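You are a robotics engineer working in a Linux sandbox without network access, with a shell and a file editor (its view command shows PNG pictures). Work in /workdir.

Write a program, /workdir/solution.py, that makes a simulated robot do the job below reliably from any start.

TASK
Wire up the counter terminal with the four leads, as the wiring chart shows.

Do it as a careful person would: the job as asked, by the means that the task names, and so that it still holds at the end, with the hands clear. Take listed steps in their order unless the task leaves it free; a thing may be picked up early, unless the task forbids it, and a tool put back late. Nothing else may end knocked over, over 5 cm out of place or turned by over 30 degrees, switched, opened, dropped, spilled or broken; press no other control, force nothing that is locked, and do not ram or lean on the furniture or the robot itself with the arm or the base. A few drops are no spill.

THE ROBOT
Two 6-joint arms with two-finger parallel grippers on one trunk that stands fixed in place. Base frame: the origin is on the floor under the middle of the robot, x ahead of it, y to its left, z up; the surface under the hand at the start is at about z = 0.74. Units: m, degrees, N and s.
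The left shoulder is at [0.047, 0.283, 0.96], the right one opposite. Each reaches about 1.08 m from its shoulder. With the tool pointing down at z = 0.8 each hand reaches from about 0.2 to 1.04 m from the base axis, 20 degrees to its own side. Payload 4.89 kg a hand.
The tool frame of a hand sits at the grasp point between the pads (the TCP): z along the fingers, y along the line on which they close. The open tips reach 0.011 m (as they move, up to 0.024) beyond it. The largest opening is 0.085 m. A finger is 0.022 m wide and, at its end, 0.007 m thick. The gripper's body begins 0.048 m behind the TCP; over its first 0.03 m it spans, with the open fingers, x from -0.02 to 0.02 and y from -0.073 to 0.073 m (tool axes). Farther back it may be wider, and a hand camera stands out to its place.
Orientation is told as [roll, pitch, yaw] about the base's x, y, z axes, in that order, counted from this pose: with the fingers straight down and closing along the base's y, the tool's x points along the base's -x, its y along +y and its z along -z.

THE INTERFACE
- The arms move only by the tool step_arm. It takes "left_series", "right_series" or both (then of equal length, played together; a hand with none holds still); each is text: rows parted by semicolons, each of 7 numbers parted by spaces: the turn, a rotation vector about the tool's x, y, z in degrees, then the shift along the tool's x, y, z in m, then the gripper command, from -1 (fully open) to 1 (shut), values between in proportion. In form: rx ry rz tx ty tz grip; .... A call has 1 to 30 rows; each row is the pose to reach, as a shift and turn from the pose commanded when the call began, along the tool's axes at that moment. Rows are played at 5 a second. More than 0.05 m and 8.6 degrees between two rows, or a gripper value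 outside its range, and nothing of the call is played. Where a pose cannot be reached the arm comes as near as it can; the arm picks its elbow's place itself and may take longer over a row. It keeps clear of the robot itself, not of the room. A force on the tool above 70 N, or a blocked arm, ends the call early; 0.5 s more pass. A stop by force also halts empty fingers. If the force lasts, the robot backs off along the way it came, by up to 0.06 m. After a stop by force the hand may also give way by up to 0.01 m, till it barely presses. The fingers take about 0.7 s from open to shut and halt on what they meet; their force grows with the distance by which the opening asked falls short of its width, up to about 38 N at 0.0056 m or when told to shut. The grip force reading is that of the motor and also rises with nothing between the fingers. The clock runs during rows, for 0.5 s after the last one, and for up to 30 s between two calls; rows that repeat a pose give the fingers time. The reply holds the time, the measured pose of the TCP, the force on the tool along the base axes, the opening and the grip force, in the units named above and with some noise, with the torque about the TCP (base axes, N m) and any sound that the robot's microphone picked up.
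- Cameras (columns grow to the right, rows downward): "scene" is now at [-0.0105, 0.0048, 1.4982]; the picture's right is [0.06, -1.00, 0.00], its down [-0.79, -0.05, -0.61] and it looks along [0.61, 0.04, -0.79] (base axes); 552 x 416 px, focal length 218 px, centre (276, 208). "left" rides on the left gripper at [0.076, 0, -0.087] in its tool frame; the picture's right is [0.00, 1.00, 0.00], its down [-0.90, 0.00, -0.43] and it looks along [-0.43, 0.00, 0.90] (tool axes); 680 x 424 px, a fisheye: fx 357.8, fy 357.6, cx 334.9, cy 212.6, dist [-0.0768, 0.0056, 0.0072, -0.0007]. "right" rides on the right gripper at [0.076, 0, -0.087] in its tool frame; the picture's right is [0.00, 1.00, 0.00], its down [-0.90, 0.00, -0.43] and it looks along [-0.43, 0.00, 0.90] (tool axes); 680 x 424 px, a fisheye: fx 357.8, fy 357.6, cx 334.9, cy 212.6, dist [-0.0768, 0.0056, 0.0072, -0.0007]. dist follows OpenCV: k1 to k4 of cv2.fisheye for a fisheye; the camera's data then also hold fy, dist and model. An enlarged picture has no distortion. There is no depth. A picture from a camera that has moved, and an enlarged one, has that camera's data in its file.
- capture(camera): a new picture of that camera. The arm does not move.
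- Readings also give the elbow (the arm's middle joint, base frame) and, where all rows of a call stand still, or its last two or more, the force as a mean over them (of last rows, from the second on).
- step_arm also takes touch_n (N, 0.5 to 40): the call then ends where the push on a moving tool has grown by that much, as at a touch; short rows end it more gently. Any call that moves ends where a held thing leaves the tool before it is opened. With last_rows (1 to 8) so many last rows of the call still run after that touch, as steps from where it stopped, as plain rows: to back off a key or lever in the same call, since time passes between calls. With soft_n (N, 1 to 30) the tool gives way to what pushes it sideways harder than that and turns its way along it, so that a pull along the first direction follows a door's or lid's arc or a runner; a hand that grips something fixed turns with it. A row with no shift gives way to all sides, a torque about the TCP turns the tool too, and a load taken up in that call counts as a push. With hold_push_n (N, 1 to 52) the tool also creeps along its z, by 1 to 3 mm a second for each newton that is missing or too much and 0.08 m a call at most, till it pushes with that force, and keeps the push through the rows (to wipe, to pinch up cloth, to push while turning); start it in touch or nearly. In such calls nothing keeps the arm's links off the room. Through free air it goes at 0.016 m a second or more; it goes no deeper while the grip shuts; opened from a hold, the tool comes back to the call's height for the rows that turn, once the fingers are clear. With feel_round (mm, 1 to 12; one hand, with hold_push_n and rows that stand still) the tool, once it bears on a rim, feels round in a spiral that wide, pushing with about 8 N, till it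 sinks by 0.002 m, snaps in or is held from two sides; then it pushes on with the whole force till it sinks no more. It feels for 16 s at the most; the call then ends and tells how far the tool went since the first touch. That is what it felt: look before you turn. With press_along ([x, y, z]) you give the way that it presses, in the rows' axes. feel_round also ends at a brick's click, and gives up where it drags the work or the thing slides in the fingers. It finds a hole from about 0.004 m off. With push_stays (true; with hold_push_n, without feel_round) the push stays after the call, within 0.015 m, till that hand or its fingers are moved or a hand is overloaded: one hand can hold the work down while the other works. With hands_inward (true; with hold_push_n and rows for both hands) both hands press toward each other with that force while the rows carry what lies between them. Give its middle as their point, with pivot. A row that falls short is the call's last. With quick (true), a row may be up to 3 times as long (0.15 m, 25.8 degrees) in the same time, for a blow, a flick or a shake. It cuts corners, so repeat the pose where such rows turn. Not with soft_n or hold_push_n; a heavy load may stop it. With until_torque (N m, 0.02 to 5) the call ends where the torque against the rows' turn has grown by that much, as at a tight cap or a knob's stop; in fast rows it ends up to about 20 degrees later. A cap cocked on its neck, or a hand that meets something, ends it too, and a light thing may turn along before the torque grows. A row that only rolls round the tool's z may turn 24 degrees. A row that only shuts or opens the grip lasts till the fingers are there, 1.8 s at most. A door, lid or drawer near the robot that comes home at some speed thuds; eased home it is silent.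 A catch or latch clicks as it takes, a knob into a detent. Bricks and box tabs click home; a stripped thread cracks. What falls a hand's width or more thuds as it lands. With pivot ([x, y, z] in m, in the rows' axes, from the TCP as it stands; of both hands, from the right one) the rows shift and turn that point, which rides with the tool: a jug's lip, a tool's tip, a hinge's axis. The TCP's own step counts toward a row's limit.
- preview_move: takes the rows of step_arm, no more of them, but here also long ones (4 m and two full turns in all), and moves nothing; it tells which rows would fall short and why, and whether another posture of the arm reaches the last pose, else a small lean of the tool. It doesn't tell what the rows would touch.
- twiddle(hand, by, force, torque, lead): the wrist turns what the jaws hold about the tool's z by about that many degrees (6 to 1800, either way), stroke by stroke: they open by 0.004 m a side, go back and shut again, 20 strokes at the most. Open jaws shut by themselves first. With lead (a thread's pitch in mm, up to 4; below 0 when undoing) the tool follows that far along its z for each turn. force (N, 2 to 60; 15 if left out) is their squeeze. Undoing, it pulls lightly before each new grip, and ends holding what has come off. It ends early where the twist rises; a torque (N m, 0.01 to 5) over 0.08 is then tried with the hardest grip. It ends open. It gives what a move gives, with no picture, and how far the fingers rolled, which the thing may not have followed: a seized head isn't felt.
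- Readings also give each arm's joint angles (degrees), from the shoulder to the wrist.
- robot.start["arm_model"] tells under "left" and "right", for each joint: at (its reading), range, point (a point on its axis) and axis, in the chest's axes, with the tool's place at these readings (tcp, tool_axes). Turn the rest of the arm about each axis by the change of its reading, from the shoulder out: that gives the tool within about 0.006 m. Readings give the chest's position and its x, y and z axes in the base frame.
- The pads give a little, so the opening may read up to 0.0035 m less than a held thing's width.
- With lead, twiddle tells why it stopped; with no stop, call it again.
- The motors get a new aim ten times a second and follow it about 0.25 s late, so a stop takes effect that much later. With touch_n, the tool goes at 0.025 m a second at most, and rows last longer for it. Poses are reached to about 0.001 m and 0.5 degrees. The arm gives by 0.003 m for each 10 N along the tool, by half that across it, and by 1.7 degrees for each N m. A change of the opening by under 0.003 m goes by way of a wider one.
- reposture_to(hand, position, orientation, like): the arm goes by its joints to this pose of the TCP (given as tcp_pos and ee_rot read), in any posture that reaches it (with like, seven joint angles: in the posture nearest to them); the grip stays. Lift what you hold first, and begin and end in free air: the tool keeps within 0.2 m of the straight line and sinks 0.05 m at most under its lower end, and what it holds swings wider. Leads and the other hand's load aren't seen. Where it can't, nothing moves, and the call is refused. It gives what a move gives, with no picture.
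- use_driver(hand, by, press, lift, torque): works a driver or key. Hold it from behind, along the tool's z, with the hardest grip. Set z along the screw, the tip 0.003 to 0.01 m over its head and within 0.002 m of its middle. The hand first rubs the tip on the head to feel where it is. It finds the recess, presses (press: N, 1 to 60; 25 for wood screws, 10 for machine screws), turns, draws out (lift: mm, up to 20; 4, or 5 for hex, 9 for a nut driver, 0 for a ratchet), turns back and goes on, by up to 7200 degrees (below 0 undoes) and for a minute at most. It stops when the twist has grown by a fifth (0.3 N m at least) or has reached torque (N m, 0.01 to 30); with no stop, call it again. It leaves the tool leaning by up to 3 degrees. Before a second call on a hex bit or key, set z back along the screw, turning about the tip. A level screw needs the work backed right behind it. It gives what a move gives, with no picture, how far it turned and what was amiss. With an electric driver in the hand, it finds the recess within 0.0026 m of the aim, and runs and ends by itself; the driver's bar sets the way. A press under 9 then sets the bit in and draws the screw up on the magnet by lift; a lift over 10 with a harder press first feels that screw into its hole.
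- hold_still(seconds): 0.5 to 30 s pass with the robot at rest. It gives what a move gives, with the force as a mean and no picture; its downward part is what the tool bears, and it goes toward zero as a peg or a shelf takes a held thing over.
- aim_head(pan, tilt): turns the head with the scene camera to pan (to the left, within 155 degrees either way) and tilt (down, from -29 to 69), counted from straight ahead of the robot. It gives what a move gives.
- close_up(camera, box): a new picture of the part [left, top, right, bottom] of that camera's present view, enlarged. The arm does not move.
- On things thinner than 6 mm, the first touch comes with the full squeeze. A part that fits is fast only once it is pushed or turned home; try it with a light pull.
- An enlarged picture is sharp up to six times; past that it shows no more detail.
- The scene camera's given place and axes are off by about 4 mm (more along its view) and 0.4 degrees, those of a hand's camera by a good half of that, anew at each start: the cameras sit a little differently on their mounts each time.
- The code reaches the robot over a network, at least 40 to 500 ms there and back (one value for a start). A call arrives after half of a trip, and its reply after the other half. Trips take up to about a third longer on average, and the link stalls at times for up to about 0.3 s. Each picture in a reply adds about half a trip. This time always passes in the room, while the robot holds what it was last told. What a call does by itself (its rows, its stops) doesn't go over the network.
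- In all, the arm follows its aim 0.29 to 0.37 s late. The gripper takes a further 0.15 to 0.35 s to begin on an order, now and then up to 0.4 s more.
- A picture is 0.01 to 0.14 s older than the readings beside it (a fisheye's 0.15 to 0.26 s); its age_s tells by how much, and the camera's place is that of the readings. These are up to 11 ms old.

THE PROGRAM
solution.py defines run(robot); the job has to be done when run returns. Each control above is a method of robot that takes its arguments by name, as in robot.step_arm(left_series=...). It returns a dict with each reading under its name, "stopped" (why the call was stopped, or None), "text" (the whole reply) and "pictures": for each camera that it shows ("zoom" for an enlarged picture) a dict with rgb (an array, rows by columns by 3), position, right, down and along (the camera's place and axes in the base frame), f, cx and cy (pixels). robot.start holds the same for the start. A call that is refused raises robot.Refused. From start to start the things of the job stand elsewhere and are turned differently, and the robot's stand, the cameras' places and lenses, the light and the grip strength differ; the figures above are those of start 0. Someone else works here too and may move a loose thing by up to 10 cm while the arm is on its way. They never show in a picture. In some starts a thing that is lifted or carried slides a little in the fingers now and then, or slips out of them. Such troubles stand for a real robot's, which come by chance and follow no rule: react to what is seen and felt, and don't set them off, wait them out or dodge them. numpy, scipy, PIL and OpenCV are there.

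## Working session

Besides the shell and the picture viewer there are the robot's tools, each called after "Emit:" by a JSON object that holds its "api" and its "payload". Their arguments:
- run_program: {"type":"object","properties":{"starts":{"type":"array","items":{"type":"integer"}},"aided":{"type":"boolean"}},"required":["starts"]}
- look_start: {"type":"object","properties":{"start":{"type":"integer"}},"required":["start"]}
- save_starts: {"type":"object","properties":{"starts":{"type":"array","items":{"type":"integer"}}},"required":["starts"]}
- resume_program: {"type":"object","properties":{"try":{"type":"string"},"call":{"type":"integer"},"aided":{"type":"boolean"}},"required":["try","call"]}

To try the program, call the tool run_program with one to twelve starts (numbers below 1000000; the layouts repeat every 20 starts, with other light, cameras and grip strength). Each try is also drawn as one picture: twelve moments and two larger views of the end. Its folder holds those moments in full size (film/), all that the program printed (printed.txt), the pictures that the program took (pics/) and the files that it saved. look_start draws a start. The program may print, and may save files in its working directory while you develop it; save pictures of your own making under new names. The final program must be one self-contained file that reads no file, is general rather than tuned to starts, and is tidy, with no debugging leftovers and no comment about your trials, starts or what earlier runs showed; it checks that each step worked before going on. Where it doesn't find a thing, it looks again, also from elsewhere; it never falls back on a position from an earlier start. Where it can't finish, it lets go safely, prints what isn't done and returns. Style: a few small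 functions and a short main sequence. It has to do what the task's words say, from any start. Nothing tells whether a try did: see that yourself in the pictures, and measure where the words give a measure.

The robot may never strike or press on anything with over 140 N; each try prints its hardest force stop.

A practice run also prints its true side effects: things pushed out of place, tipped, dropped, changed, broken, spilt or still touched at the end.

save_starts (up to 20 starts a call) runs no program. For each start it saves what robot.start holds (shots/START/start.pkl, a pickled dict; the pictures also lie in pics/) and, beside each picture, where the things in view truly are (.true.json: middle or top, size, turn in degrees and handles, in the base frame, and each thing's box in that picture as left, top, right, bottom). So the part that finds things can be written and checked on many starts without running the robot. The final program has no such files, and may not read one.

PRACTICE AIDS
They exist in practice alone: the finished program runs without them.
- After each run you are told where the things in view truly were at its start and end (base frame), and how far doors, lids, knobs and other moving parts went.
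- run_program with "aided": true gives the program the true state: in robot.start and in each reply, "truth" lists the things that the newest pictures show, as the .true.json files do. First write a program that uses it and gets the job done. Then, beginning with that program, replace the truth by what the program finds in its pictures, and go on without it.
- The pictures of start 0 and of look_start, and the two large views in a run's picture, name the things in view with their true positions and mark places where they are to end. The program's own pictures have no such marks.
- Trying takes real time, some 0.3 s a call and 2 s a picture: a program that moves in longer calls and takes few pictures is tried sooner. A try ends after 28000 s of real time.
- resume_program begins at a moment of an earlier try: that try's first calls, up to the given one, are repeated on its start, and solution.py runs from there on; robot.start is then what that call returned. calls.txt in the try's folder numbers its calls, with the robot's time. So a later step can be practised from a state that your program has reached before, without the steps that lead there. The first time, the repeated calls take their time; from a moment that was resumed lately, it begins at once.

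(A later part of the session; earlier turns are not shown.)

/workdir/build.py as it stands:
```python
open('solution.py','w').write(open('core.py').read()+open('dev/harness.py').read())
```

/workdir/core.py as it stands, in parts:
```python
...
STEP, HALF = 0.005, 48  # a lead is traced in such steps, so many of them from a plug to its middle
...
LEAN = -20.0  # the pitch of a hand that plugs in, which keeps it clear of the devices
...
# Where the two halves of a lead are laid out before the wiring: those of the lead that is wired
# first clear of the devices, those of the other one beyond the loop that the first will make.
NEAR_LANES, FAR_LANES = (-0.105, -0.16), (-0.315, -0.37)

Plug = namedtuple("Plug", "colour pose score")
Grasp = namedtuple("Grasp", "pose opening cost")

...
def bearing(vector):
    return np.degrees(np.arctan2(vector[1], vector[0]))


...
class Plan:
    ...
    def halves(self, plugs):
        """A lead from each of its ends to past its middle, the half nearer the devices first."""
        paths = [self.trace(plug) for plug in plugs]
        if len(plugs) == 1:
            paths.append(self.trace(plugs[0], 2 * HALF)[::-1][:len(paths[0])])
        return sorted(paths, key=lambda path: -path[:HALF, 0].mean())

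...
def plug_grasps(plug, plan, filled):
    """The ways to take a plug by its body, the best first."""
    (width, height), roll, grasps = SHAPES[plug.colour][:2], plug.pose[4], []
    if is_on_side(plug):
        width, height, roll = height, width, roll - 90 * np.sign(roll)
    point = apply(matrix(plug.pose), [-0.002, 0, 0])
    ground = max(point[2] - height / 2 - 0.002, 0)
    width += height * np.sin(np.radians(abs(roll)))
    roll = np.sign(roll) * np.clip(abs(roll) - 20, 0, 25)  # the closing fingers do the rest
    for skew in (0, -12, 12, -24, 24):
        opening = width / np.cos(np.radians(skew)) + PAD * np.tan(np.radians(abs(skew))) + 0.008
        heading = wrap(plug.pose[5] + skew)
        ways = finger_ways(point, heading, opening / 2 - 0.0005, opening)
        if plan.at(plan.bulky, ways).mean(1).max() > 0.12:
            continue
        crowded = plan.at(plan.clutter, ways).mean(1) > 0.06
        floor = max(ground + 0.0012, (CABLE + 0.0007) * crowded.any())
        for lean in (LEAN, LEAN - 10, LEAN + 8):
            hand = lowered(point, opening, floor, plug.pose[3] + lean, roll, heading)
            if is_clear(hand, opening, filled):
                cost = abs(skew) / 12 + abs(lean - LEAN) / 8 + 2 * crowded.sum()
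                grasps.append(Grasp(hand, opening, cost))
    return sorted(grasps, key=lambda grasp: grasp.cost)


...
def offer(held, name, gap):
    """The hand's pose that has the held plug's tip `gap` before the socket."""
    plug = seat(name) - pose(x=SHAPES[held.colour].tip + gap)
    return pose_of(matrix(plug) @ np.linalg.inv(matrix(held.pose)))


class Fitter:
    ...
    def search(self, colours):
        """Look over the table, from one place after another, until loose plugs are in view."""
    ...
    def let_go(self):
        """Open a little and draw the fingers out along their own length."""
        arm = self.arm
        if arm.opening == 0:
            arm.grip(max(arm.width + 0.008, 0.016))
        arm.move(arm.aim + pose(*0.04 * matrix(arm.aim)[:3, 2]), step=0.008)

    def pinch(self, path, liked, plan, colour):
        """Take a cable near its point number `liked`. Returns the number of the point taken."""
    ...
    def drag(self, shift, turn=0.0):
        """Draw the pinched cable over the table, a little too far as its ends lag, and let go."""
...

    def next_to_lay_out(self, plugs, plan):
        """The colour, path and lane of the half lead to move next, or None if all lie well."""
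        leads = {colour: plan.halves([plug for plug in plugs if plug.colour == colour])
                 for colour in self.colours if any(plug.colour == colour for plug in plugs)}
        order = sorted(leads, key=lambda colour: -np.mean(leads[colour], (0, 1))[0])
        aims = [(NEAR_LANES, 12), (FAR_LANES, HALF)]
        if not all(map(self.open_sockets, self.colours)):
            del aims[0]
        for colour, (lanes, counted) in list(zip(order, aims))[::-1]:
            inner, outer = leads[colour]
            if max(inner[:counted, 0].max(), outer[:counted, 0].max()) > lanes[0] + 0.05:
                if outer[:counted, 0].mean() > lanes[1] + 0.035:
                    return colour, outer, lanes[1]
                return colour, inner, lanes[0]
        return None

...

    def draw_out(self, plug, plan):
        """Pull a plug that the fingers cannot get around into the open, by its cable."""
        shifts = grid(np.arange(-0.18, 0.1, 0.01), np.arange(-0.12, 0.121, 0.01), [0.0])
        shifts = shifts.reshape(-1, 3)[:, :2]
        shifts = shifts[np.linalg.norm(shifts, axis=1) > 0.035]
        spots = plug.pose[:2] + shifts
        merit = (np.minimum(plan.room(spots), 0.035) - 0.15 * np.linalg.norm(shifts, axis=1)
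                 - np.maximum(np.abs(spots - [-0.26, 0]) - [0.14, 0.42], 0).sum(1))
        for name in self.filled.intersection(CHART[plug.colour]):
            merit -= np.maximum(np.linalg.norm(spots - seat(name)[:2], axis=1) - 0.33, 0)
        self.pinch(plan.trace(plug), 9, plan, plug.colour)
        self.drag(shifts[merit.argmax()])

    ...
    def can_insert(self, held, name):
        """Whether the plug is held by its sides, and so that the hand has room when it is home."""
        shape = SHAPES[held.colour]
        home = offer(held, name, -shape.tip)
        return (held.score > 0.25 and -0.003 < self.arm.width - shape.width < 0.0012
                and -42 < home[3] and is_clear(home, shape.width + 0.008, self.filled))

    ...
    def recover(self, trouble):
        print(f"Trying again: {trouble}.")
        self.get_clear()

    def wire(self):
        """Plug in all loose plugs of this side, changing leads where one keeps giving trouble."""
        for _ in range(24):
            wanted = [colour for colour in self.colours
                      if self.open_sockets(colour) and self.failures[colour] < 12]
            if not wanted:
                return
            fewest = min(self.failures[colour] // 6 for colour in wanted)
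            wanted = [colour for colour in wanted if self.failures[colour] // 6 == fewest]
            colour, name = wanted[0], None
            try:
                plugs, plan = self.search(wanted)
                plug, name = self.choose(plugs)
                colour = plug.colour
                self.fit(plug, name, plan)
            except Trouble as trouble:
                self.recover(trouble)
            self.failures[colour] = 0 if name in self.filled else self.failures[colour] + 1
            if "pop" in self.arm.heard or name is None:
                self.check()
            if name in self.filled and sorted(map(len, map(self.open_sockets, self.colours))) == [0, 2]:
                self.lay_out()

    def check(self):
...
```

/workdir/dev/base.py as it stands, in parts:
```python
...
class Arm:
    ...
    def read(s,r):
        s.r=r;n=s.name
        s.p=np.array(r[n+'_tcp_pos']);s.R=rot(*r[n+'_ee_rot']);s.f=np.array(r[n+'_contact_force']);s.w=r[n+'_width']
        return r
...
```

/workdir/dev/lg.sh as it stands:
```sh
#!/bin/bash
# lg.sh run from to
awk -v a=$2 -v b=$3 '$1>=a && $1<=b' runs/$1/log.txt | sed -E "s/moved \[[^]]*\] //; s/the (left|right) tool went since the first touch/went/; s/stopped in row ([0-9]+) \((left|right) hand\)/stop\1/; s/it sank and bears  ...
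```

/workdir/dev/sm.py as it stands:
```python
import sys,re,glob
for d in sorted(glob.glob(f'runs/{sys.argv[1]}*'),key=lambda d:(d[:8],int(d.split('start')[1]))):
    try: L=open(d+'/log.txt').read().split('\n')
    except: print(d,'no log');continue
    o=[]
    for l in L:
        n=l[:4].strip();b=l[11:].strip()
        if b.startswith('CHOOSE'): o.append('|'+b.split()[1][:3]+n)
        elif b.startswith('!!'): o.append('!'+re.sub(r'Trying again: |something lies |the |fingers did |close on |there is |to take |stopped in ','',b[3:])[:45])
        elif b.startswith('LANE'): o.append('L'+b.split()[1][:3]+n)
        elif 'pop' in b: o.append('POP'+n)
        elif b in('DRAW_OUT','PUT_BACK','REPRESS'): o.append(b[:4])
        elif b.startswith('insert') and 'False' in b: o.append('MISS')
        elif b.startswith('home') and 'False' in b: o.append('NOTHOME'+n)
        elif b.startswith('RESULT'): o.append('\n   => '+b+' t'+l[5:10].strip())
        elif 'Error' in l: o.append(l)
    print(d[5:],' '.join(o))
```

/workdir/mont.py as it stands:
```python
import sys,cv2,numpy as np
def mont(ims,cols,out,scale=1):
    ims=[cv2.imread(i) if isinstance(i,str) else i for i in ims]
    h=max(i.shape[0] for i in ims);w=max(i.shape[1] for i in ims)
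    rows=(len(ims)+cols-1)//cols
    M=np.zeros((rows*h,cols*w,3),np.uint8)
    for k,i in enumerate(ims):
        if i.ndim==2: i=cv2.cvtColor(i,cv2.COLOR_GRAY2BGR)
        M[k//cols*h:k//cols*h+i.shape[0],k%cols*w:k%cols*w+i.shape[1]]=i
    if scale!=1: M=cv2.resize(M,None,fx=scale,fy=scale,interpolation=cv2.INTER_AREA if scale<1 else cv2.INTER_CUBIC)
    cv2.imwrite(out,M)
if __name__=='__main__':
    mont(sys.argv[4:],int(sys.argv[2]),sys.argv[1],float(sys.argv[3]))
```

```bash
cd /workdir && python3 - <<'E'
s=open('core.py').read()
def rep(a,b):
    global s
    assert s.count(a)==1,(s.count(a),a)
    s=s.replace(a,b)
rep('''            if name in self.filled and sorted(map(len, map(self.open_sockets, self.colours))) == [0, 2]:
                self.lay_out()
''','')
a=s.index('    def next_to_lay_out');b=s.index('    def draw_out')
s=s[:a]+'''    def next_to_lay_out(self, plugs, plan, served):
        """The colour, path and lane of the half lead to move next, or None if all lie well.

        No lane is served more than twice, since leads that are looped together never come apart.
        """
        leads = {colour: plan.halves([plug for plug in plugs if plug.colour == colour])
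                 for colour in self.colours if any(plug.colour == colour for plug in plugs)}
        order = sorted(leads, key=lambda colour: -np.mean(leads[colour], (0, 1))[0])
        for colour, lanes in list(zip(order, (NEAR_LANES, FAR_LANES)))[::-1]:
            inner, outer = leads[colour]
            xs = np.array([inner, outer])[:, :lanes.counted, 0]
            if xs.max() < lanes.limit:
                continue
            if xs[1].mean() > lanes.outer + 0.035 and served.count(lanes.outer) < 2:
                return colour, outer, lanes.outer
            if served.count(lanes.inner) < 2:
                return colour, inner, lanes.inner
        return None

    def lay_in_lane(self, colour, path, lane, plan):
        """Draw half a lead into its lane, with its plug near the middle of the table."""
        way = np.maximum(path[:HALF, 0] - lane, 0.001)
        index = self.pinch(path, 0.8 * np.average(range(HALF), weights=way), plan, colour)
        straight = min(index, HALF - 14)
        heading = bearing(path[straight - 4] - path[straight + 4])
        ends_at = (path[index, 1] + STEP * index * np.sign(heading)) * self.arm.sign
        sideways = (np.clip(ends_at, 0.07, 0.17) - ends_at) * self.arm.sign
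        self.drag([lane - path[index, 0], sideways], 90 * np.sign(heading) - heading)

    def lay_out(self):
        """Draw the leads off the devices and apart, so that none gets caught under another."""
        served = []
        for _ in range(10):
            try:
                plugs, plan = self.search(self.colours)
                move = self.next_to_lay_out(plugs, plan, served)
                if move is None:
                    return
                self.lay_in_lane(*move, plan)
                served.append(move[2])
            except Trouble as trouble:
                self.recover(trouble)

'''+s[b:]
rep('''# first clear of the devices, those of the other one beyond the loop that the first will make.
NEAR_LANES, FAR_LANES = (-0.105, -0.16), (-0.315, -0.37)
''','''# first clear of the devices, those of the other one beyond the loop that the first will make.
# A lead may stay as it lies if the counted points from each end are all beyond the limit.
Lanes = namedtuple("Lanes", "inner outer limit counted")
NEAR_LANES, FAR_LANES = Lanes(-0.11, -0.165, -0.07, 12), Lanes(-0.315, -0.37, -0.265, 40)
''')
rep("(LEAN, LEAN - 10, LEAN + 8)","(LEAN, LEAN - 10, LEAN + 4)")
rep("home = offer(held, name, -shape.tip)\n        return","home = offer(held, name, 0.002 - shape.tip)\n        return")
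rep('''        """Open a little and draw the fingers out along their own length."""
''','''        """Open a little and draw the fingers out along their own length; then they may widen."""
''')
rep('''[:3, 2]), step=0.008)
''','''[:3, 2]), step=0.008)
        arm.opening = max(arm.opening, 0.036)
''')
open('core.py','w').write(s)
E
grep -n "abs(lean - LEAN)" core.py; python3 build.py; python3 -c "import solution"; awk 'length>100' core.py
```

```text
667:                cost = abs(skew) / 12 + abs(lean - LEAN) / 8 + 2 * crowded.sum()
```

Emit:
{"api": "run_program", "payload": {"starts": [218,219,214,217,202,206,209,211,215,216,210,212]}}

```text
start 218: the program ran to its end; ended at 711 s after 361 calls; force stops 0; side effects: none; picture: runs/015_start218/film.png
truly, at the start (base frame, m): black power lead middle [0.507, 0.292, 0.742]; black power plug middle [0.501, 0.149, 0.746], turned -173.0 degrees; black power plug middle [0.548, 0.155, 0.746], turned -173.0 degrees; blue network lead middle [0.675, 0.143, 0.742]; blue network plug middle [0.633, 0.015, 0.747], turned 172.0 degrees; blue network plug middle [0.68, 0.008, 0.747], turned 172.0 degrees; red video lead middle [0.547, -0.199, 0.742]; red video plug middle [0.522, -0.069, 0.746], turned 0.0 degrees; red video plug middle [0.57, -0.068, 0.746], turned 0.0 degrees; white printer lead middle [0.43, -0.161, 0.742]; white printer plug middle [0.432, -0.014, 0.746], turned -10.0 degrees; white printer plug middle [0.48, -0.022, 0.746], turned -10.0 degrees
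truly, at the end (base frame, m): black power lead middle [0.586, 0.208, 0.761]; black power plug middle [0.713, 0.088, 0.781], turned -90.0 degrees; black power plug middle [0.713, 0.327, 0.781], turned -90.0 degrees; blue network lead middle [0.592, 0.139, 0.76]; blue network plug middle [0.715, 0.044, 0.781], turned -90.0 degrees; blue network plug middle [0.715, 0.235, 0.781], turned -90.0 degrees; red video lead middle [0.593, -0.1, 0.762]; red video plug middle [0.713, 0.0, 0.781], turned -90.0 degrees; red video plug middle [0.713, -0.2, 0.781], turned -91.0 degrees; white printer lead middle [0.582, -0.211, 0.761]; white printer plug middle [0.713, -0.088, 0.781], turned -90.0 degrees; white printer plug middle [0.713, -0.335, 0.781], turned -91.0 degrees

start 219: the program ran to its end; ended at 695 s after 363 calls; force stops 0; side effects: none; picture: runs/015_start219/film.png
truly, at the start (base frame, m): black power lead middle [0.461, 0.354, 0.742]; black power plug middle [0.49, 0.214, 0.746], turned -159.0 degrees; black power plug middle [0.534, 0.231, 0.746], turned -159.0 degrees; blue network lead middle [0.604, 0.205, 0.742]; blue network plug middle [0.527, 0.095, 0.747], turned 155.0 degrees; blue network plug middle [0.57, 0.075, 0.747], turned 155.0 degrees; red video lead middle [0.692, -0.177, 0.742]; red video plug middle [0.634, -0.068, 0.746], turned 34.0 degrees; red video plug middle [0.674, -0.042, 0.746], turned 34.0 degrees; white printer lead middle [0.534, -0.224, 0.742]; white printer plug middle [0.494, -0.082, 0.746], turned 7.0 degrees; white printer plug middle [0.541, -0.076, 0.746], turned 7.0 degrees; wiring chart middle [0.934, 0.07, 0.873], turned -89.0 degrees
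truly, at the end (base frame, m): black power lead middle [0.586, 0.208, 0.761]; black power plug middle [0.713, 0.088, 0.781], turned -90.0 degrees; black power plug middle [0.713, 0.327, 0.781], turned -90.0 degrees; blue network lead middle [0.592, 0.14, 0.76]; blue network plug middle [0.715, 0.044, 0.78], turned -90.0 degrees; blue network plug middle [0.715, 0.235, 0.781], turned -90.0 degrees; red video lead middle [0.594, -0.087, 0.762]; red video plug middle [0.713, 0.0, 0.781], turned -89.0 degrees; red video plug middle [0.713, -0.2, 0.781], turned -90.0 degrees; white printer lead middle [0.582, -0.212, 0.761]; white printer plug middle [0.713, -0.088, 0.781], turned -90.0 degrees; white printer plug middle [0.713, -0.335, 0.781], turned -91.0 degrees

start 214: the program ran to its end; ended at 745 s after 376 calls; force stops 0; side effects: none; picture: runs/015_start214/film.png
truly, at the start (base frame, m): black power lead middle [0.425, 0.225, 0.742]; black power plug middle [0.475, 0.091, 0.746], turned -150.0 degrees; black power plug middle [0.516, 0.115, 0.746], turned -150.0 degrees; blue network lead middle [0.688, 0.215, 0.742]; blue network plug middle [0.622, 0.107, 0.747], turned 146.0 degrees; blue network plug middle [0.662, 0.08, 0.747], turned 146.0 degrees; red video lead middle [0.603, -0.143, 0.743]; red video plug middle [0.651, -0.019, 0.746], turned -31.0 degrees; red video plug middle [0.692, -0.044, 0.746], turned -31.0 degrees; white printer lead middle [0.534, -0.204, 0.743]; white printer plug middle [0.443, -0.087, 0.746], turned 28.0 degrees; white printer plug middle [0.486, -0.064, 0.746], turned 28.0 degrees
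truly, at the end (base frame, m): black power lead middle [0.586, 0.208, 0.761]; black power plug middle [0.713, 0.088, 0.781], turned -90.0 degrees; black power plug middle [0.713, 0.327, 0.781], turned -90.0 degrees; blue network lead middle [0.593, 0.129, 0.76]; blue network plug middle [0.715, 0.044, 0.781], turned -90.0 degrees; blue network plug middle [0.715, 0.235, 0.781], turned -90.0 degrees; red video lead middle [0.593, -0.106, 0.76]; red video plug middle [0.713, -0.001, 0.781], turned -86.0 degrees; red video plug middle [0.713, -0.2, 0.781], turned -90.0 degrees; white printer lead middle [0.631, -0.213, 0.765]; white printer plug middle [0.713, -0.088, 0.781], turned -90.0 degrees; white printer plug middle [0.713, -0.335, 0.781], turned -91.0 degrees

start 217: the program ran to its end; ended at 715 s after 369 calls; force stops 0; side effects: none; picture: runs/015_start217/film.png
truly, at the start (base frame, m): black power lead middle [0.533, 0.236, 0.744]; black power plug middle [0.43, 0.134, 0.746], turned 144.0 degrees; black power plug middle [0.471, 0.111, 0.746], turned 142.0 degrees; blue network lead middle [0.593, 0.275, 0.745]; blue network plug middle [0.641, 0.151, 0.747], turned -146.0 degrees; blue network plug middle [0.683, 0.173, 0.747], turned -149.0 degrees; red video lead middle [0.624, -0.134, 0.744]; red video plug middle [0.619, 0.002, 0.746], turned -17.0 degrees; red video plug middle [0.665, -0.012, 0.746], turned -17.0 degrees; white printer lead middle [0.589, -0.228, 0.742]; white printer plug middle [0.55, -0.086, 0.746], turned 6.0 degrees; white printer plug middle [0.597, -0.081, 0.746], turned 6.0 degrees
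truly, at the end (base frame, m): black power lead middle [0.632, 0.207, 0.784]; black power plug middle [0.713, 0.088, 0.781], turned 0.0 degrees; black power plug middle [0.713, 0.326, 0.781], turned -88.0 degrees; blue network lead middle [0.63, 0.182, 0.772]; blue network plug middle [0.715, 0.045, 0.78], turned -93.0 degrees; blue network plug middle [0.715, 0.235, 0.78], turned -90.0 degrees; red video lead middle [0.594, -0.108, 0.762]; red video plug middle [0.713, 0.0, 0.781], turned -90.0 degrees; red video plug middle [0.713, -0.2, 0.781], turned -91.0 degrees; white printer lead middle [0.582, -0.212, 0.761]; white printer plug middle [0.713, -0.088, 0.781], turned -90.0 degrees; white printer plug middle [0.713, -0.335, 0.781], turned -91.0 degrees

start 202: the program ran to its end; ended at 780 s after 374 calls; force stops 0; side effects: none; picture: runs/015_start202/film.png
truly, at the start (base frame, m): black power lead middle [0.572, 0.185, 0.743]; black power plug middle [0.523, 0.051, 0.746], turned 170.0 degrees; black power plug middle [0.57, 0.042, 0.746], turned 175.0 degrees; blue network lead middle [0.598, 0.276, 0.743]; blue network plug middle [0.66, 0.156, 0.747], turned -143.0 degrees; blue network plug middle [0.697, 0.186, 0.747], turned -143.0 degrees; red video lead middle [0.544, -0.183, 0.742]; red video plug middle [0.558, -0.051, 0.746], turned -17.0 degrees; red video plug middle [0.604, -0.065, 0.746], turned -17.0 degrees; white printer lead middle [0.462, -0.177, 0.742]; white printer plug middle [0.424, -0.034, 0.746], turned 6.0 degrees; white printer plug middle [0.472, -0.03, 0.746], turned 6.0 degrees
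truly, at the end (base frame, m): black power lead middle [0.598, 0.203, 0.774]; black power plug middle [0.713, 0.088, 0.781], turned -90.0 degrees; black power plug middle [0.714, 0.327, 0.781], turned -89.0 degrees; blue network lead middle [0.603, 0.155, 0.774]; blue network plug middle [0.715, 0.044, 0.78], turned -90.0 degrees; blue network plug middle [0.715, 0.235, 0.78], turned -90.0 degrees; red video lead middle [0.593, -0.1, 0.761]; red video plug middle [0.713, 0.0, 0.781], turned -90.0 degrees; red video plug middle [0.713, -0.2, 0.781], turned -91.0 degrees; white printer lead middle [0.582, -0.211, 0.76]; white printer plug middle [0.713, -0.088, 0.78], turned -90.0 degrees; white printer plug middle [0.713, -0.335, 0.781], turned -90.0 degrees

start 206: the program ran to its end; ended at 802 s after 389 calls; force stops 0; side effects: none; picture: runs/015_start206/film.png
truly, at the start (base frame, m): black power lead middle [0.613, 0.178, 0.742]; black power plug middle [0.544, 0.053, 0.746], turned 161.0 degrees; black power plug middle [0.589, 0.037, 0.746], turned 161.0 degrees; blue network lead middle [0.701, 0.334, 0.742]; blue network plug middle [0.673, 0.203, 0.747], turned 178.0 degrees; blue network plug middle [0.721, 0.201, 0.747], turned 178.0 degrees; red video lead middle [0.678, -0.294, 0.742]; red video plug middle [0.638, -0.168, 0.746], turned 7.0 degrees; red video plug middle [0.686, -0.162, 0.746], turned 7.0 degrees; white printer lead middle [0.615, -0.155, 0.742]; white printer plug middle [0.67, -0.054, 0.746], turned 6.0 degrees; white printer plug middle [0.718, -0.049, 0.746], turned 6.0 degrees
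truly, at the end (base frame, m): black power lead middle [0.636, 0.208, 0.761]; black power plug middle [0.763, 0.088, 0.781], turned -90.0 degrees; black power plug middle [0.763, 0.327, 0.781], turned -90.0 degrees; blue network lead middle [0.642, 0.139, 0.76]; blue network plug middle [0.765, 0.044, 0.781], turned -90.0 degrees; blue network plug middle [0.765, 0.235, 0.781], turned -90.0 degrees; red video lead middle [0.643, -0.1, 0.761]; red video plug middle [0.763, 0.0, 0.781], turned -90.0 degrees; red video plug middle [0.763, -0.2, 0.781], turned -91.0 degrees; white printer lead middle [0.642, -0.186, 0.76]; white printer plug middle [0.763, -0.088, 0.781], turned -90.0 degrees; white printer plug middle [0.763, -0.335, 0.781], turned -90.0 degrees

start 209: the program ran to its end; ended at 1081 s after 535 calls; force stops 0; side effects: none; picture: runs/015_start209/film.png
truly, at the start (base frame, m): black power lead middle [0.552, 0.222, 0.742]; black power plug middle [0.461, 0.112, 0.746], turned 150.0 degrees; black power plug middle [0.502, 0.088, 0.746], turned 150.0 degrees; blue network lead middle [0.693, 0.341, 0.742]; blue network plug middle [0.643, 0.221, 0.747], turned 158.0 degrees; blue network plug middle [0.688, 0.203, 0.747], turned 158.0 degrees; red video lead middle [0.699, -0.204, 0.742]; red video plug middle [0.657, -0.081, 0.746], turned 14.0 degrees; red video plug middle [0.704, -0.069, 0.746], turned 14.0 degrees; white printer lead middle [0.508, -0.173, 0.742]; white printer plug middle [0.458, -0.034, 0.746], turned 11.0 degrees; white printer plug middle [0.505, -0.025, 0.746], turned 11.0 degrees
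truly, at the end (base frame, m): black power lead middle [0.587, 0.206, 0.765]; black power plug middle [0.713, 0.088, 0.781], turned -90.0 degrees; black power plug middle [0.713, 0.327, 0.779], turned -90.0 degrees; blue network lead middle [0.592, 0.133, 0.76]; blue network plug middle [0.715, 0.045, 0.781], turned -92.0 degrees; blue network plug middle [0.715, 0.235, 0.78], turned -90.0 degrees; red video lead middle [0.593, -0.096, 0.761]; red video plug middle [0.713, 0.0, 0.781], turned -90.0 degrees; red video plug middle [0.713, -0.2, 0.781], turned -90.0 degrees; white printer lead middle [0.582, -0.211, 0.76]; white printer plug middle [0.713, -0.088, 0.781], turned -90.0 degrees; white printer plug middle [0.713, -0.335, 0.781], turned -91.0 degrees

start 211: the program ran to its end; ended at 781 s after 376 calls; force stops 0; side effects: none; picture: runs/015_start211/film.png
truly, at the start (base frame, m): black power lead middle [0.69, 0.156, 0.743]; black power plug middle [0.651, 0.024, 0.746], turned 162.0 degrees; black power plug middle [0.697, 0.01, 0.746], turned 162.0 degrees; blue network lead middle [0.712, 0.233, 0.742]; blue network plug middle [0.674, 0.104, 0.747], turned 174.0 degrees; blue network plug middle [0.722, 0.099, 0.747], turned 174.0 degrees; red video lead middle [0.713, -0.302, 0.742]; red video plug middle [0.753, -0.175, 0.746], turned -28.0 degrees; red video plug middle [0.795, -0.198, 0.746], turned -28.0 degrees; white printer lead middle [0.583, -0.273, 0.742]; white printer plug middle [0.56, -0.127, 0.746], turned 0.0 degrees; white printer plug middle [0.608, -0.127, 0.746], turned 0.0 degrees
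truly, at the end (base frame, m): black power lead middle [0.687, 0.198, 0.761]; black power plug middle [0.813, 0.088, 0.781], turned -90.0 degrees; black power plug middle [0.813, 0.327, 0.781], turned -90.0 degrees; blue network lead middle [0.692, 0.139, 0.76]; blue network plug middle [0.815, 0.044, 0.78], turned -90.0 degrees; blue network plug middle [0.815, 0.235, 0.781], turned -90.0 degrees; red video lead middle [0.693, -0.101, 0.762]; red video plug middle [0.813, 0.0, 0.781], turned -90.0 degrees; red video plug middle [0.813, -0.2, 0.781], turned -89.0 degrees; white printer lead middle [0.682, -0.211, 0.761]; white printer plug middle [0.813, -0.088, 0.782], turned -90.0 degrees; white printer plug middle [0.813, -0.335, 0.781], turned -91.0 degrees

start 215: the program ran to its end; ended at 646 s after 330 calls; force stops 0; side effects: none; picture: runs/015_start215/film.png
truly, at the start (base frame, m): black power lead middle [0.587, 0.261, 0.742]; black power plug middle [0.601, 0.119, 0.746], turned -165.0 degrees; black power plug middle [0.648, 0.132, 0.746], turned -165.0 degrees; blue network lead middle [0.741, 0.391, 0.742]; blue network plug middle [0.676, 0.273, 0.747], turned 162.0 degrees; blue network plug middle [0.722, 0.258, 0.747], turned 162.0 degrees; red video lead middle [0.722, -0.191, 0.742]; red video plug middle [0.761, -0.064, 0.746], turned -28.0 degrees; red video plug middle [0.803, -0.086, 0.746], turned -28.0 degrees; white printer lead middle [0.729, -0.054, 0.743]; white printer plug middle [0.711, 0.077, 0.746], turned 21.0 degrees; white printer plug middle [0.756, 0.095, 0.746], turned 21.0 degrees
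truly, at the end (base frame, m): black power lead middle [0.686, 0.308, 0.761]; black power plug middle [0.813, 0.188, 0.781], turned -90.0 degrees; black power plug middle [0.813, 0.427, 0.781], turned -90.0 degrees; blue network lead middle [0.692, 0.239, 0.76]; blue network plug middle [0.815, 0.144, 0.781], turned -90.0 degrees; blue network plug middle [0.815, 0.335, 0.781], turned -90.0 degrees; red video lead middle [0.709, -0.001, 0.765]; red video plug middle [0.813, -0.099, 0.781], turned -91.0 degrees; red video plug middle [0.813, 0.1, 0.781], turned -90.0 degrees; white printer lead middle [0.686, -0.09, 0.759]; white printer plug middle [0.813, 0.012, 0.781], turned -88.0 degrees; white printer plug middle [0.813, -0.234, 0.781], turned -92.0 degrees; camera head middle [0.545, -0.735, 0.764], turned -90.0 degrees

start 216: the program ran to its end; ended at 819 s after 397 calls; force stops 0; side effects: none; picture: runs/015_start216/film.png
truly, at the start (base frame, m): black power lead middle [0.469, 0.17, 0.742]; black power plug middle [0.5, 0.031, 0.746], turned -158.0 degrees; black power plug middle [0.545, 0.049, 0.746], turned -158.0 degrees; blue network lead middle [0.595, 0.256, 0.742]; blue network plug middle [0.543, 0.132, 0.747], turned 168.0 degrees; blue network plug middle [0.59, 0.122, 0.747], turned 168.0 degrees; red video lead middle [0.656, -0.249, 0.746]; red video plug middle [0.638, -0.119, 0.746], turned -3.0 degrees; red video plug middle [0.686, -0.122, 0.746], turned -3.0 degrees; white printer lead middle [0.671, -0.413, 0.742]; white printer plug middle [0.62, -0.274, 0.746], turned 11.0 degrees; white printer plug middle [0.668, -0.265, 0.746], turned 11.0 degrees
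truly, at the end (base frame, m): black power lead middle [0.586, 0.208, 0.761]; black power plug middle [0.714, 0.088, 0.781], turned -90.0 degrees; black power plug middle [0.713, 0.327, 0.781], turned -90.0 degrees; blue network lead middle [0.592, 0.139, 0.76]; blue network plug middle [0.715, 0.044, 0.78], turned -90.0 degrees; blue network plug middle [0.715, 0.235, 0.78], turned -90.0 degrees; red video lead middle [0.592, -0.1, 0.763]; red video plug middle [0.713, 0.0, 0.781], turned -90.0 degrees; red video plug middle [0.713, -0.2, 0.781], turned -90.0 degrees; white printer lead middle [0.582, -0.209, 0.757]; white printer plug middle [0.713, -0.088, 0.78], turned -90.0 degrees; white printer plug middle [0.713, -0.335, 0.78], turned -91.0 degrees

start 210: the program ran to its end; ended at 703 s after 377 calls; force stops 0; side effects: none; picture: runs/015_start210/film.png
truly, at the start (base frame, m): black power lead middle [0.546, 0.076, 0.742]; black power plug middle [0.548, -0.067, 0.746], turned -169.0 degrees; black power plug middle [0.595, -0.058, 0.746], turned -169.0 degrees; blue network lead middle [0.804, 0.137, 0.742]; blue network plug middle [0.772, 0.015, 0.747], turned 162.0 degrees; blue network plug middle [0.817, 0.0, 0.747], turned 162.0 degrees; red video lead middle [0.644, -0.329, 0.745]; red video plug middle [0.696, -0.206, 0.746], turned -35.0 degrees; red video plug middle [0.735, -0.234, 0.746], turned -34.0 degrees; white printer lead middle [0.609, -0.32, 0.742]; white printer plug middle [0.534, -0.193, 0.746], turned 17.0 degrees; white printer plug middle [0.579, -0.174, 0.746], turned 21.0 degrees
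truly, at the end (base frame, m): black power lead middle [0.687, 0.108, 0.761]; black power plug middle [0.813, -0.012, 0.781], turned -90.0 degrees; black power plug middle [0.813, 0.227, 0.781], turned -90.0 degrees; blue network lead middle [0.694, 0.027, 0.76]; blue network plug middle [0.815, -0.056, 0.781], turned -90.0 degrees; blue network plug middle [0.815, 0.135, 0.78], turned -90.0 degrees; red video lead middle [0.693, -0.2, 0.761]; red video plug middle [0.813, -0.1, 0.781], turned -90.0 degrees; red video plug middle [0.813, -0.3, 0.781], turned -91.0 degrees; white printer lead middle [0.682, -0.311, 0.761]; white printer plug middle [0.813, -0.188, 0.781], turned -90.0 degrees; white printer plug middle [0.813, -0.435, 0.781], turned -91.0 degrees

start 212: the program ran to its end; ended at 664 s after 349 calls; force stops 0; side effects: none; picture: runs/015_start212/film.png
truly, at the start (base frame, m): black power lead middle [0.54, 0.327, 0.743]; black power plug middle [0.499, 0.184, 0.746], turned 170.0 degrees; black power plug middle [0.538, 0.192, 0.746], turned 169.0 degrees; blue network lead middle [0.607, 0.264, 0.742]; blue network plug middle [0.622, 0.132, 0.747], turned -167.0 degrees; blue network plug middle [0.669, 0.144, 0.747], turned -162.0 degrees; red video lead middle [0.589, -0.083, 0.742]; red video plug middle [0.562, 0.047, 0.746], turned 1.0 degrees; red video plug middle [0.61, 0.048, 0.746], turned 1.0 degrees; white printer lead middle [0.502, -0.148, 0.742]; white printer plug middle [0.476, -0.003, 0.746], turned 1.0 degrees; white printer plug middle [0.524, -0.002, 0.746], turned 1.0 degrees
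truly, at the end (base frame, m): black power lead middle [0.586, 0.308, 0.761]; black power plug middle [0.713, 0.188, 0.781], turned -90.0 degrees; black power plug middle [0.713, 0.427, 0.781], turned -90.0 degrees; blue network lead middle [0.592, 0.24, 0.76]; blue network plug middle [0.715, 0.144, 0.78], turned -90.0 degrees; blue network plug middle [0.715, 0.335, 0.78], turned -90.0 degrees; red video lead middle [0.593, 0.001, 0.761]; red video plug middle [0.713, 0.1, 0.781], turned -90.0 degrees; red video plug middle [0.713, -0.1, 0.781], turned -91.0 degrees; white printer lead middle [0.582, -0.112, 0.761]; white printer plug middle [0.713, 0.012, 0.781], turned -90.0 degrees; white printer plug middle [0.713, -0.235, 0.781], turned -90.0 degrees; camera head middle [0.445, -0.735, 0.764], turned -90.0 degrees; parcel guide middle [0.585, -0.735, 0.749], turned -90.0 degrees
```

```bash
cd /workdir; cp core.py dev/core_v3.py; python3 dev/sm.py 015 | grep -v RESULT; grep -H " \. \[" runs/015_*/log.txt | grep -v "touch\|snap" | cut -c10-170 | head -20
```

```text
015_start202 Lbla32 Lbla46 Lbla60 Lbla74 Lblu89 Lwhi106 Lwhi120 |blu137 |blu163 |bla191 |bla218 |red248 |red275 |whi302 |whi327 
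015_start206 Lbla32 Lbla47 Lblu62 Lblu76 Lwhi94 Lwhi109 Lwhi126 |blu142 |blu167 |bla196 |bla222 |red254 |red285 |whi312 |whi341 
015_start209 Lbla32 Lbla47 Lblu61 Lblu77 Lwhi93 Lwhi108 Lred122 Lred136 |blu155 |blu180 |bla205 MISS MISS PUT_ |bla244 PUT_ |bla271 DRAW |bla287 PUT_ |bla311 PUT_ |bla339 DRAW |bla356 |bla383 |red409 |red435 |whi463 |whi490 
015_start210 Lbla32 Lbla46 Lblu59 Lblu73 Lblu86 Lwhi103 Lwhi118 |blu135 |blu163 |bla188 |bla216 |red246 |red274 |whi298 |whi328 
015_start211 Lbla32 Lbla49 Lbla64 Lwhi81 Lwhi95 Lred109 Lred122 |blu141 |blu170 |bla198 |bla227 |red254 |red280 |whi304 |whi331 
015_start212 Lbla33 Lbla46 Lblu60 Lblu73 Lwhi89 Lwhi102 |blu118 |blu145 |bla169 |bla198 |red226 |red252 |whi276 |whi303 
015_start214 Lbla32 Lbla45 Lblu58 Lblu71 Lwhi87 Lwhi102 Lwhi117 Lwhi130 |blu147 |blu173 |bla198 |bla224 |red254 |red280 |whi304 |whi332 
015_start215 Lbla33 Lbla47 Lred64 Lred78 |blu96 |blu124 |bla151 |bla178 |whi207 |whi232 |red256 |red282 
015_start216 Lbla32 Lbla47 Lred64 Lred81 Lred95 |blu112 |blu138 |bla165 |bla193 |whi223 DRAW |whi243 |whi271 |red298 |red323 PUT_ |red349 
015_start217 Lbla32 Lbla46 Lwhi63 Lwhi77 Lwhi91 Lred105 Lred119 |blu136 |blu163 |bla189 |bla217 |red247 |red274 |whi299 |whi326 
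015_start218 Lbla32 Lbla46 Lblu62 Lblu76 Lwhi93 Lwhi107 |blu125 |blu153 |bla180 |bla207 |red238 |red264 |whi289 |whi316 
015_start219 Lbla32 Lbla46 Lwhi62 Lwhi76 Lred90 Lred104 |blu123 |blu150 |bla176 |bla201 |red232 |red261 |whi287 |whi316 
start212/log.txt: 262   505    . [] [-0.6, -0.5, 4.0] [-172.2 -65.1 27.0] 0.0199
```

```bash
cd /workdir && dev/lg.sh 015_start209 205 384 150 | grep -v "grasp\|CHOOSE"; dev/lg.sh 015_start216 323 372 150| grep -v "grasp\|CHOOSE"
```

```text
 205 424 search 33 [(bla, [-321 85 6.5 -100], 0.98), (bla, [-375 98 6.5 -100], 0.83)]
 207 428 fit inspect [34] black [-321.9 85.6 6.9 0 0 -96.9] sc 0.88 
 212 435 fit locate [34, 35] black [-322.2 85.2 12.2 29.9 0.4 -97.1] sc 0.74 
 217 445 shut 0.0128 [-322.2 84.1 31.2 9.7 -0.2 -97.2]
 221 453 fit measure_held [36] black [6.3 -0.3 -22.5 29.6 0 0] sc 0.33 
 225 462 . [stop17: touch] [-0.8, 0.3, 0.7] [-32.8 327.7 56.2] 0.0128
 226 479 . [went: [0.0, -0.0025, 0.0051]] [-8.8, 3.5, 0.9] [-32.3 325.3 61.5] 0.0128
 227 481 insert battery 12 V False [-23.5 -2.6 5.3 0.2 0 -0]
 229 483 fit measure_held [37] black [14.4 -0.5 -29.4 36.8 0 0] sc 0.37 
 234 510 . [went: [0.0, -0.0026, 0.005]] [-9.0, 2.3, 0.3] [-33.1 325.5 59.3] 0.0128
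 235 512 insert battery 12 V False [-11.1 -2.4 3.3 -0.1 0.1 -0.2]
 235 512 PUT_BACK
 238 520 . [stop6: touch] [0.3, -0.9, 2.2] [-318.8 100.8 44.3] 0.0131
 244 531 search 38 [(bla, [-324 76 6.5 -110], 0.97), (bla, [-370 99 6.5 -100], 0.91)]
 246 534 fit inspect [39] black [-323.5 78.1 7 0 0 -103.5] sc 0.89 
 251 542 fit locate [39, 40] black [-324.3 78.1 11.1 0.5 4.6 -103.4] sc 0.79 
 257 553 shut 0.0133 [-322.1 85.8 30.5 -19.3 0 -103]
 261 561 fit measure_held [41] black [-0.7 -0.4 -22.6 7.7 0 0] sc 0.44 
 263 563 fit measure_held [42] black [-0.5 -0.3 -23.1 7.8 0 0] sc 0.46 
 263 563 PUT_BACK
 266 572 . [stop9: touch] [0.3, 0.2, 0] [-324.2 79.9 29.5] 0.0133
 271 582 search 43 [(bla, [-328 77 6.5 -110], 0.97), (bla, [-368 103 6.5 -100], 0.92)]
 273 586 fit inspect [44] black [-328 78.5 6.7 0 0 -107.5] sc 0.88 
 273 586 DRAW_OUT
 279 599 shut 0.003 [-314 121.8 24.2 0 0.1 -107.7]
 284 608 dragged (array([ 0., -0.]),)
 287 614 search 45 [(bla, [-289 60 6.5 -110], 0.99), (bla, [-368 102 6.5 -100], 0.97)]
 289 618 fit inspect [46] black [-288.3 58.5 6.2 0 0 -109.4] sc 0.88 
 294 625 fit locate [46, 47] black [-289 59.2 10.6 0.8 2.7 -109.6] sc 0.77 
 298 634 shut 0.0133 [-286.1 67.6 29.4 -19.4 -0.1 -109.4]
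 301 641 fit measure_held [48] black [0.7 -0.3 -22.2 6.9 0 -0] sc 0.46 
 303 643 fit measure_held [49] black [1.2 -0.7 -23 7.5 0 0] sc 0.48 
 303 643 PUT_BACK
 306 653 . [stop9: touch] [0.2, 1.2, 1.3] [-287.9 62.6 29] 0.0133
 311 663 search 50 [(bla, [-369 104 6.5 -110], 1.0), (bla, [-292 60 6.5 -110], 0.99)]
 313 667 fit inspect [51] black [-291.1 59.4 6.9 0 0 -109.2] sc 0.88 
 318 674 fit locate [51, 52] black [-291.9 59.6 10 -4.3 2 -108.6] sc 0.81 
 325 686 shut 0.0129 [-288.8 69.5 30.3 -24.3 -0.2 -108.7]
 328 693 fit measure_held [53] black [-0.4 -0.4 -24.3 9.7 0 0] sc 0.43 
 330 695 fit measure_held [54] black [0.1 -0.4 -24.8 9.6 0 0] sc 0.47 
 330 695 PUT_BACK
 333 704 . [stop9: touch] [0.0, -0.3, 0.2] [-291.3 62.9 30.6] 0.0131
 339 715 search 55 [(bla, [-294 59 6.5 -110], 0.99), (bla, [-368 105 6.5 -110], 0.99)]
 341 719 fit inspect [56] black [-293.8 59.4 6.9 0 0 -109.9] sc 0.88 
 341 719 DRAW_OUT
 348 734 shut 0.0033 [-278.8 102.7 24.5 -0.2 0.1 -106.1]
 353 742 dragged (array([ 0., -0.]),)
 356 748 search 57 [(bla, [-253 37 6.5 -110], 0.95), (bla, [-366 106 6.5 -120], 0.8)]
 358 752 fit inspect [58] black [-253.2 38.3 6.9 0 0 -108.2] sc 0.87 
 363 759 fit locate [58, 59] black [-254.1 38.6 8.8 -5.4 1.2 -107.8] sc 0.74 
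 368 769 shut 0.0128 [-250.1 48.9 26.9 -25.5 -0.1 -108.2]
 371 776 fit measure_held [60] black [1.6 -0.4 -21.1 11.3 0 0] sc 0.44 
 375 783 . [stop11: touch] [0.3, 0.8, -1.9] [-28.5 327.2 60.2] 0.0124
 376 787 . [went: [0.0087, -0.0001, 0.0011], heard: snap, stop6: sank] [-1.6, -0.6, -0.3] [-19.3 327.5 60.6] 0.0124
 376 787 insert battery 12 V True [1.4 0.1 0.2 3.2 0 -0]
 381 793 fit seated [61] black [-14 327 39.9 0.1 0 0.1] sc 0.72 
 381 793 home battery 12 V True
 383 796 search 62 [(bla, [-367 104 6.5 -120], 0.95)]
 323 667 search 57 [(red, [-377 -139 6 120], 1.0)]
 325 672 fit inspect [58] red [-376.1 -139.1 5.5 0 0 118.7] sc 0.92 
 330 680 fit locate [58, 59] red [-376 -139.1 5.2 -0.6 0.1 118.8] sc 0.92 
 335 691 shut 0.0198 [-372.8 -146.3 26.7 -20.4 -0.1 118.7]
 338 698 fit measure_held [60] red [-3.4 1 -20.2 20.4 0 0] sc 0.48 
 340 700 fit measure_held [61] red [-3.6 0.9 -19.9 20.7 0 0] sc 0.52 
 340 700 PUT_BACK
 349 722 search 62 [(red, [-378 -140 6 120], 1.0)]
 351 726 fit inspect [63] red [-376.8 -139.8 5.7 0 0 119.4] sc 0.92 
 356 734 fit locate [63, 64] red [-376.9 -139.9 5.4 -0.9 -0.2 119.3] sc 0.91 
 363 748 shut 0.0202 [-372.3 -147.9 27.6 -21.2 0.3 119.4]
 366 754 fit measure_held [65] red [-1.7 1 -22.2 20.5 0 0] sc 0.47 
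 371 763 . [stop9: touch] [0.1, 1.0, -0.2] [-29.2 -1.1 61.4] 0.0202
 372 768 . [went: [0.0074, 0.0004, 0.0018], heard: snap, stop6: sank] [-2.2, -0.5, 0.3] [-20 -0.6 63.3] 0.0202
 372 768 insert terminal VIDEO True [1.2 0.4 1.9 4.4 -0.9 -0.2]
```

```bash
cd /workdir && python3 dev/vw.py 4 0.5 015_start209 34 35 36 37 39 40 41 47 015_start216 58 59 60 65
```

```text
(no output)
```

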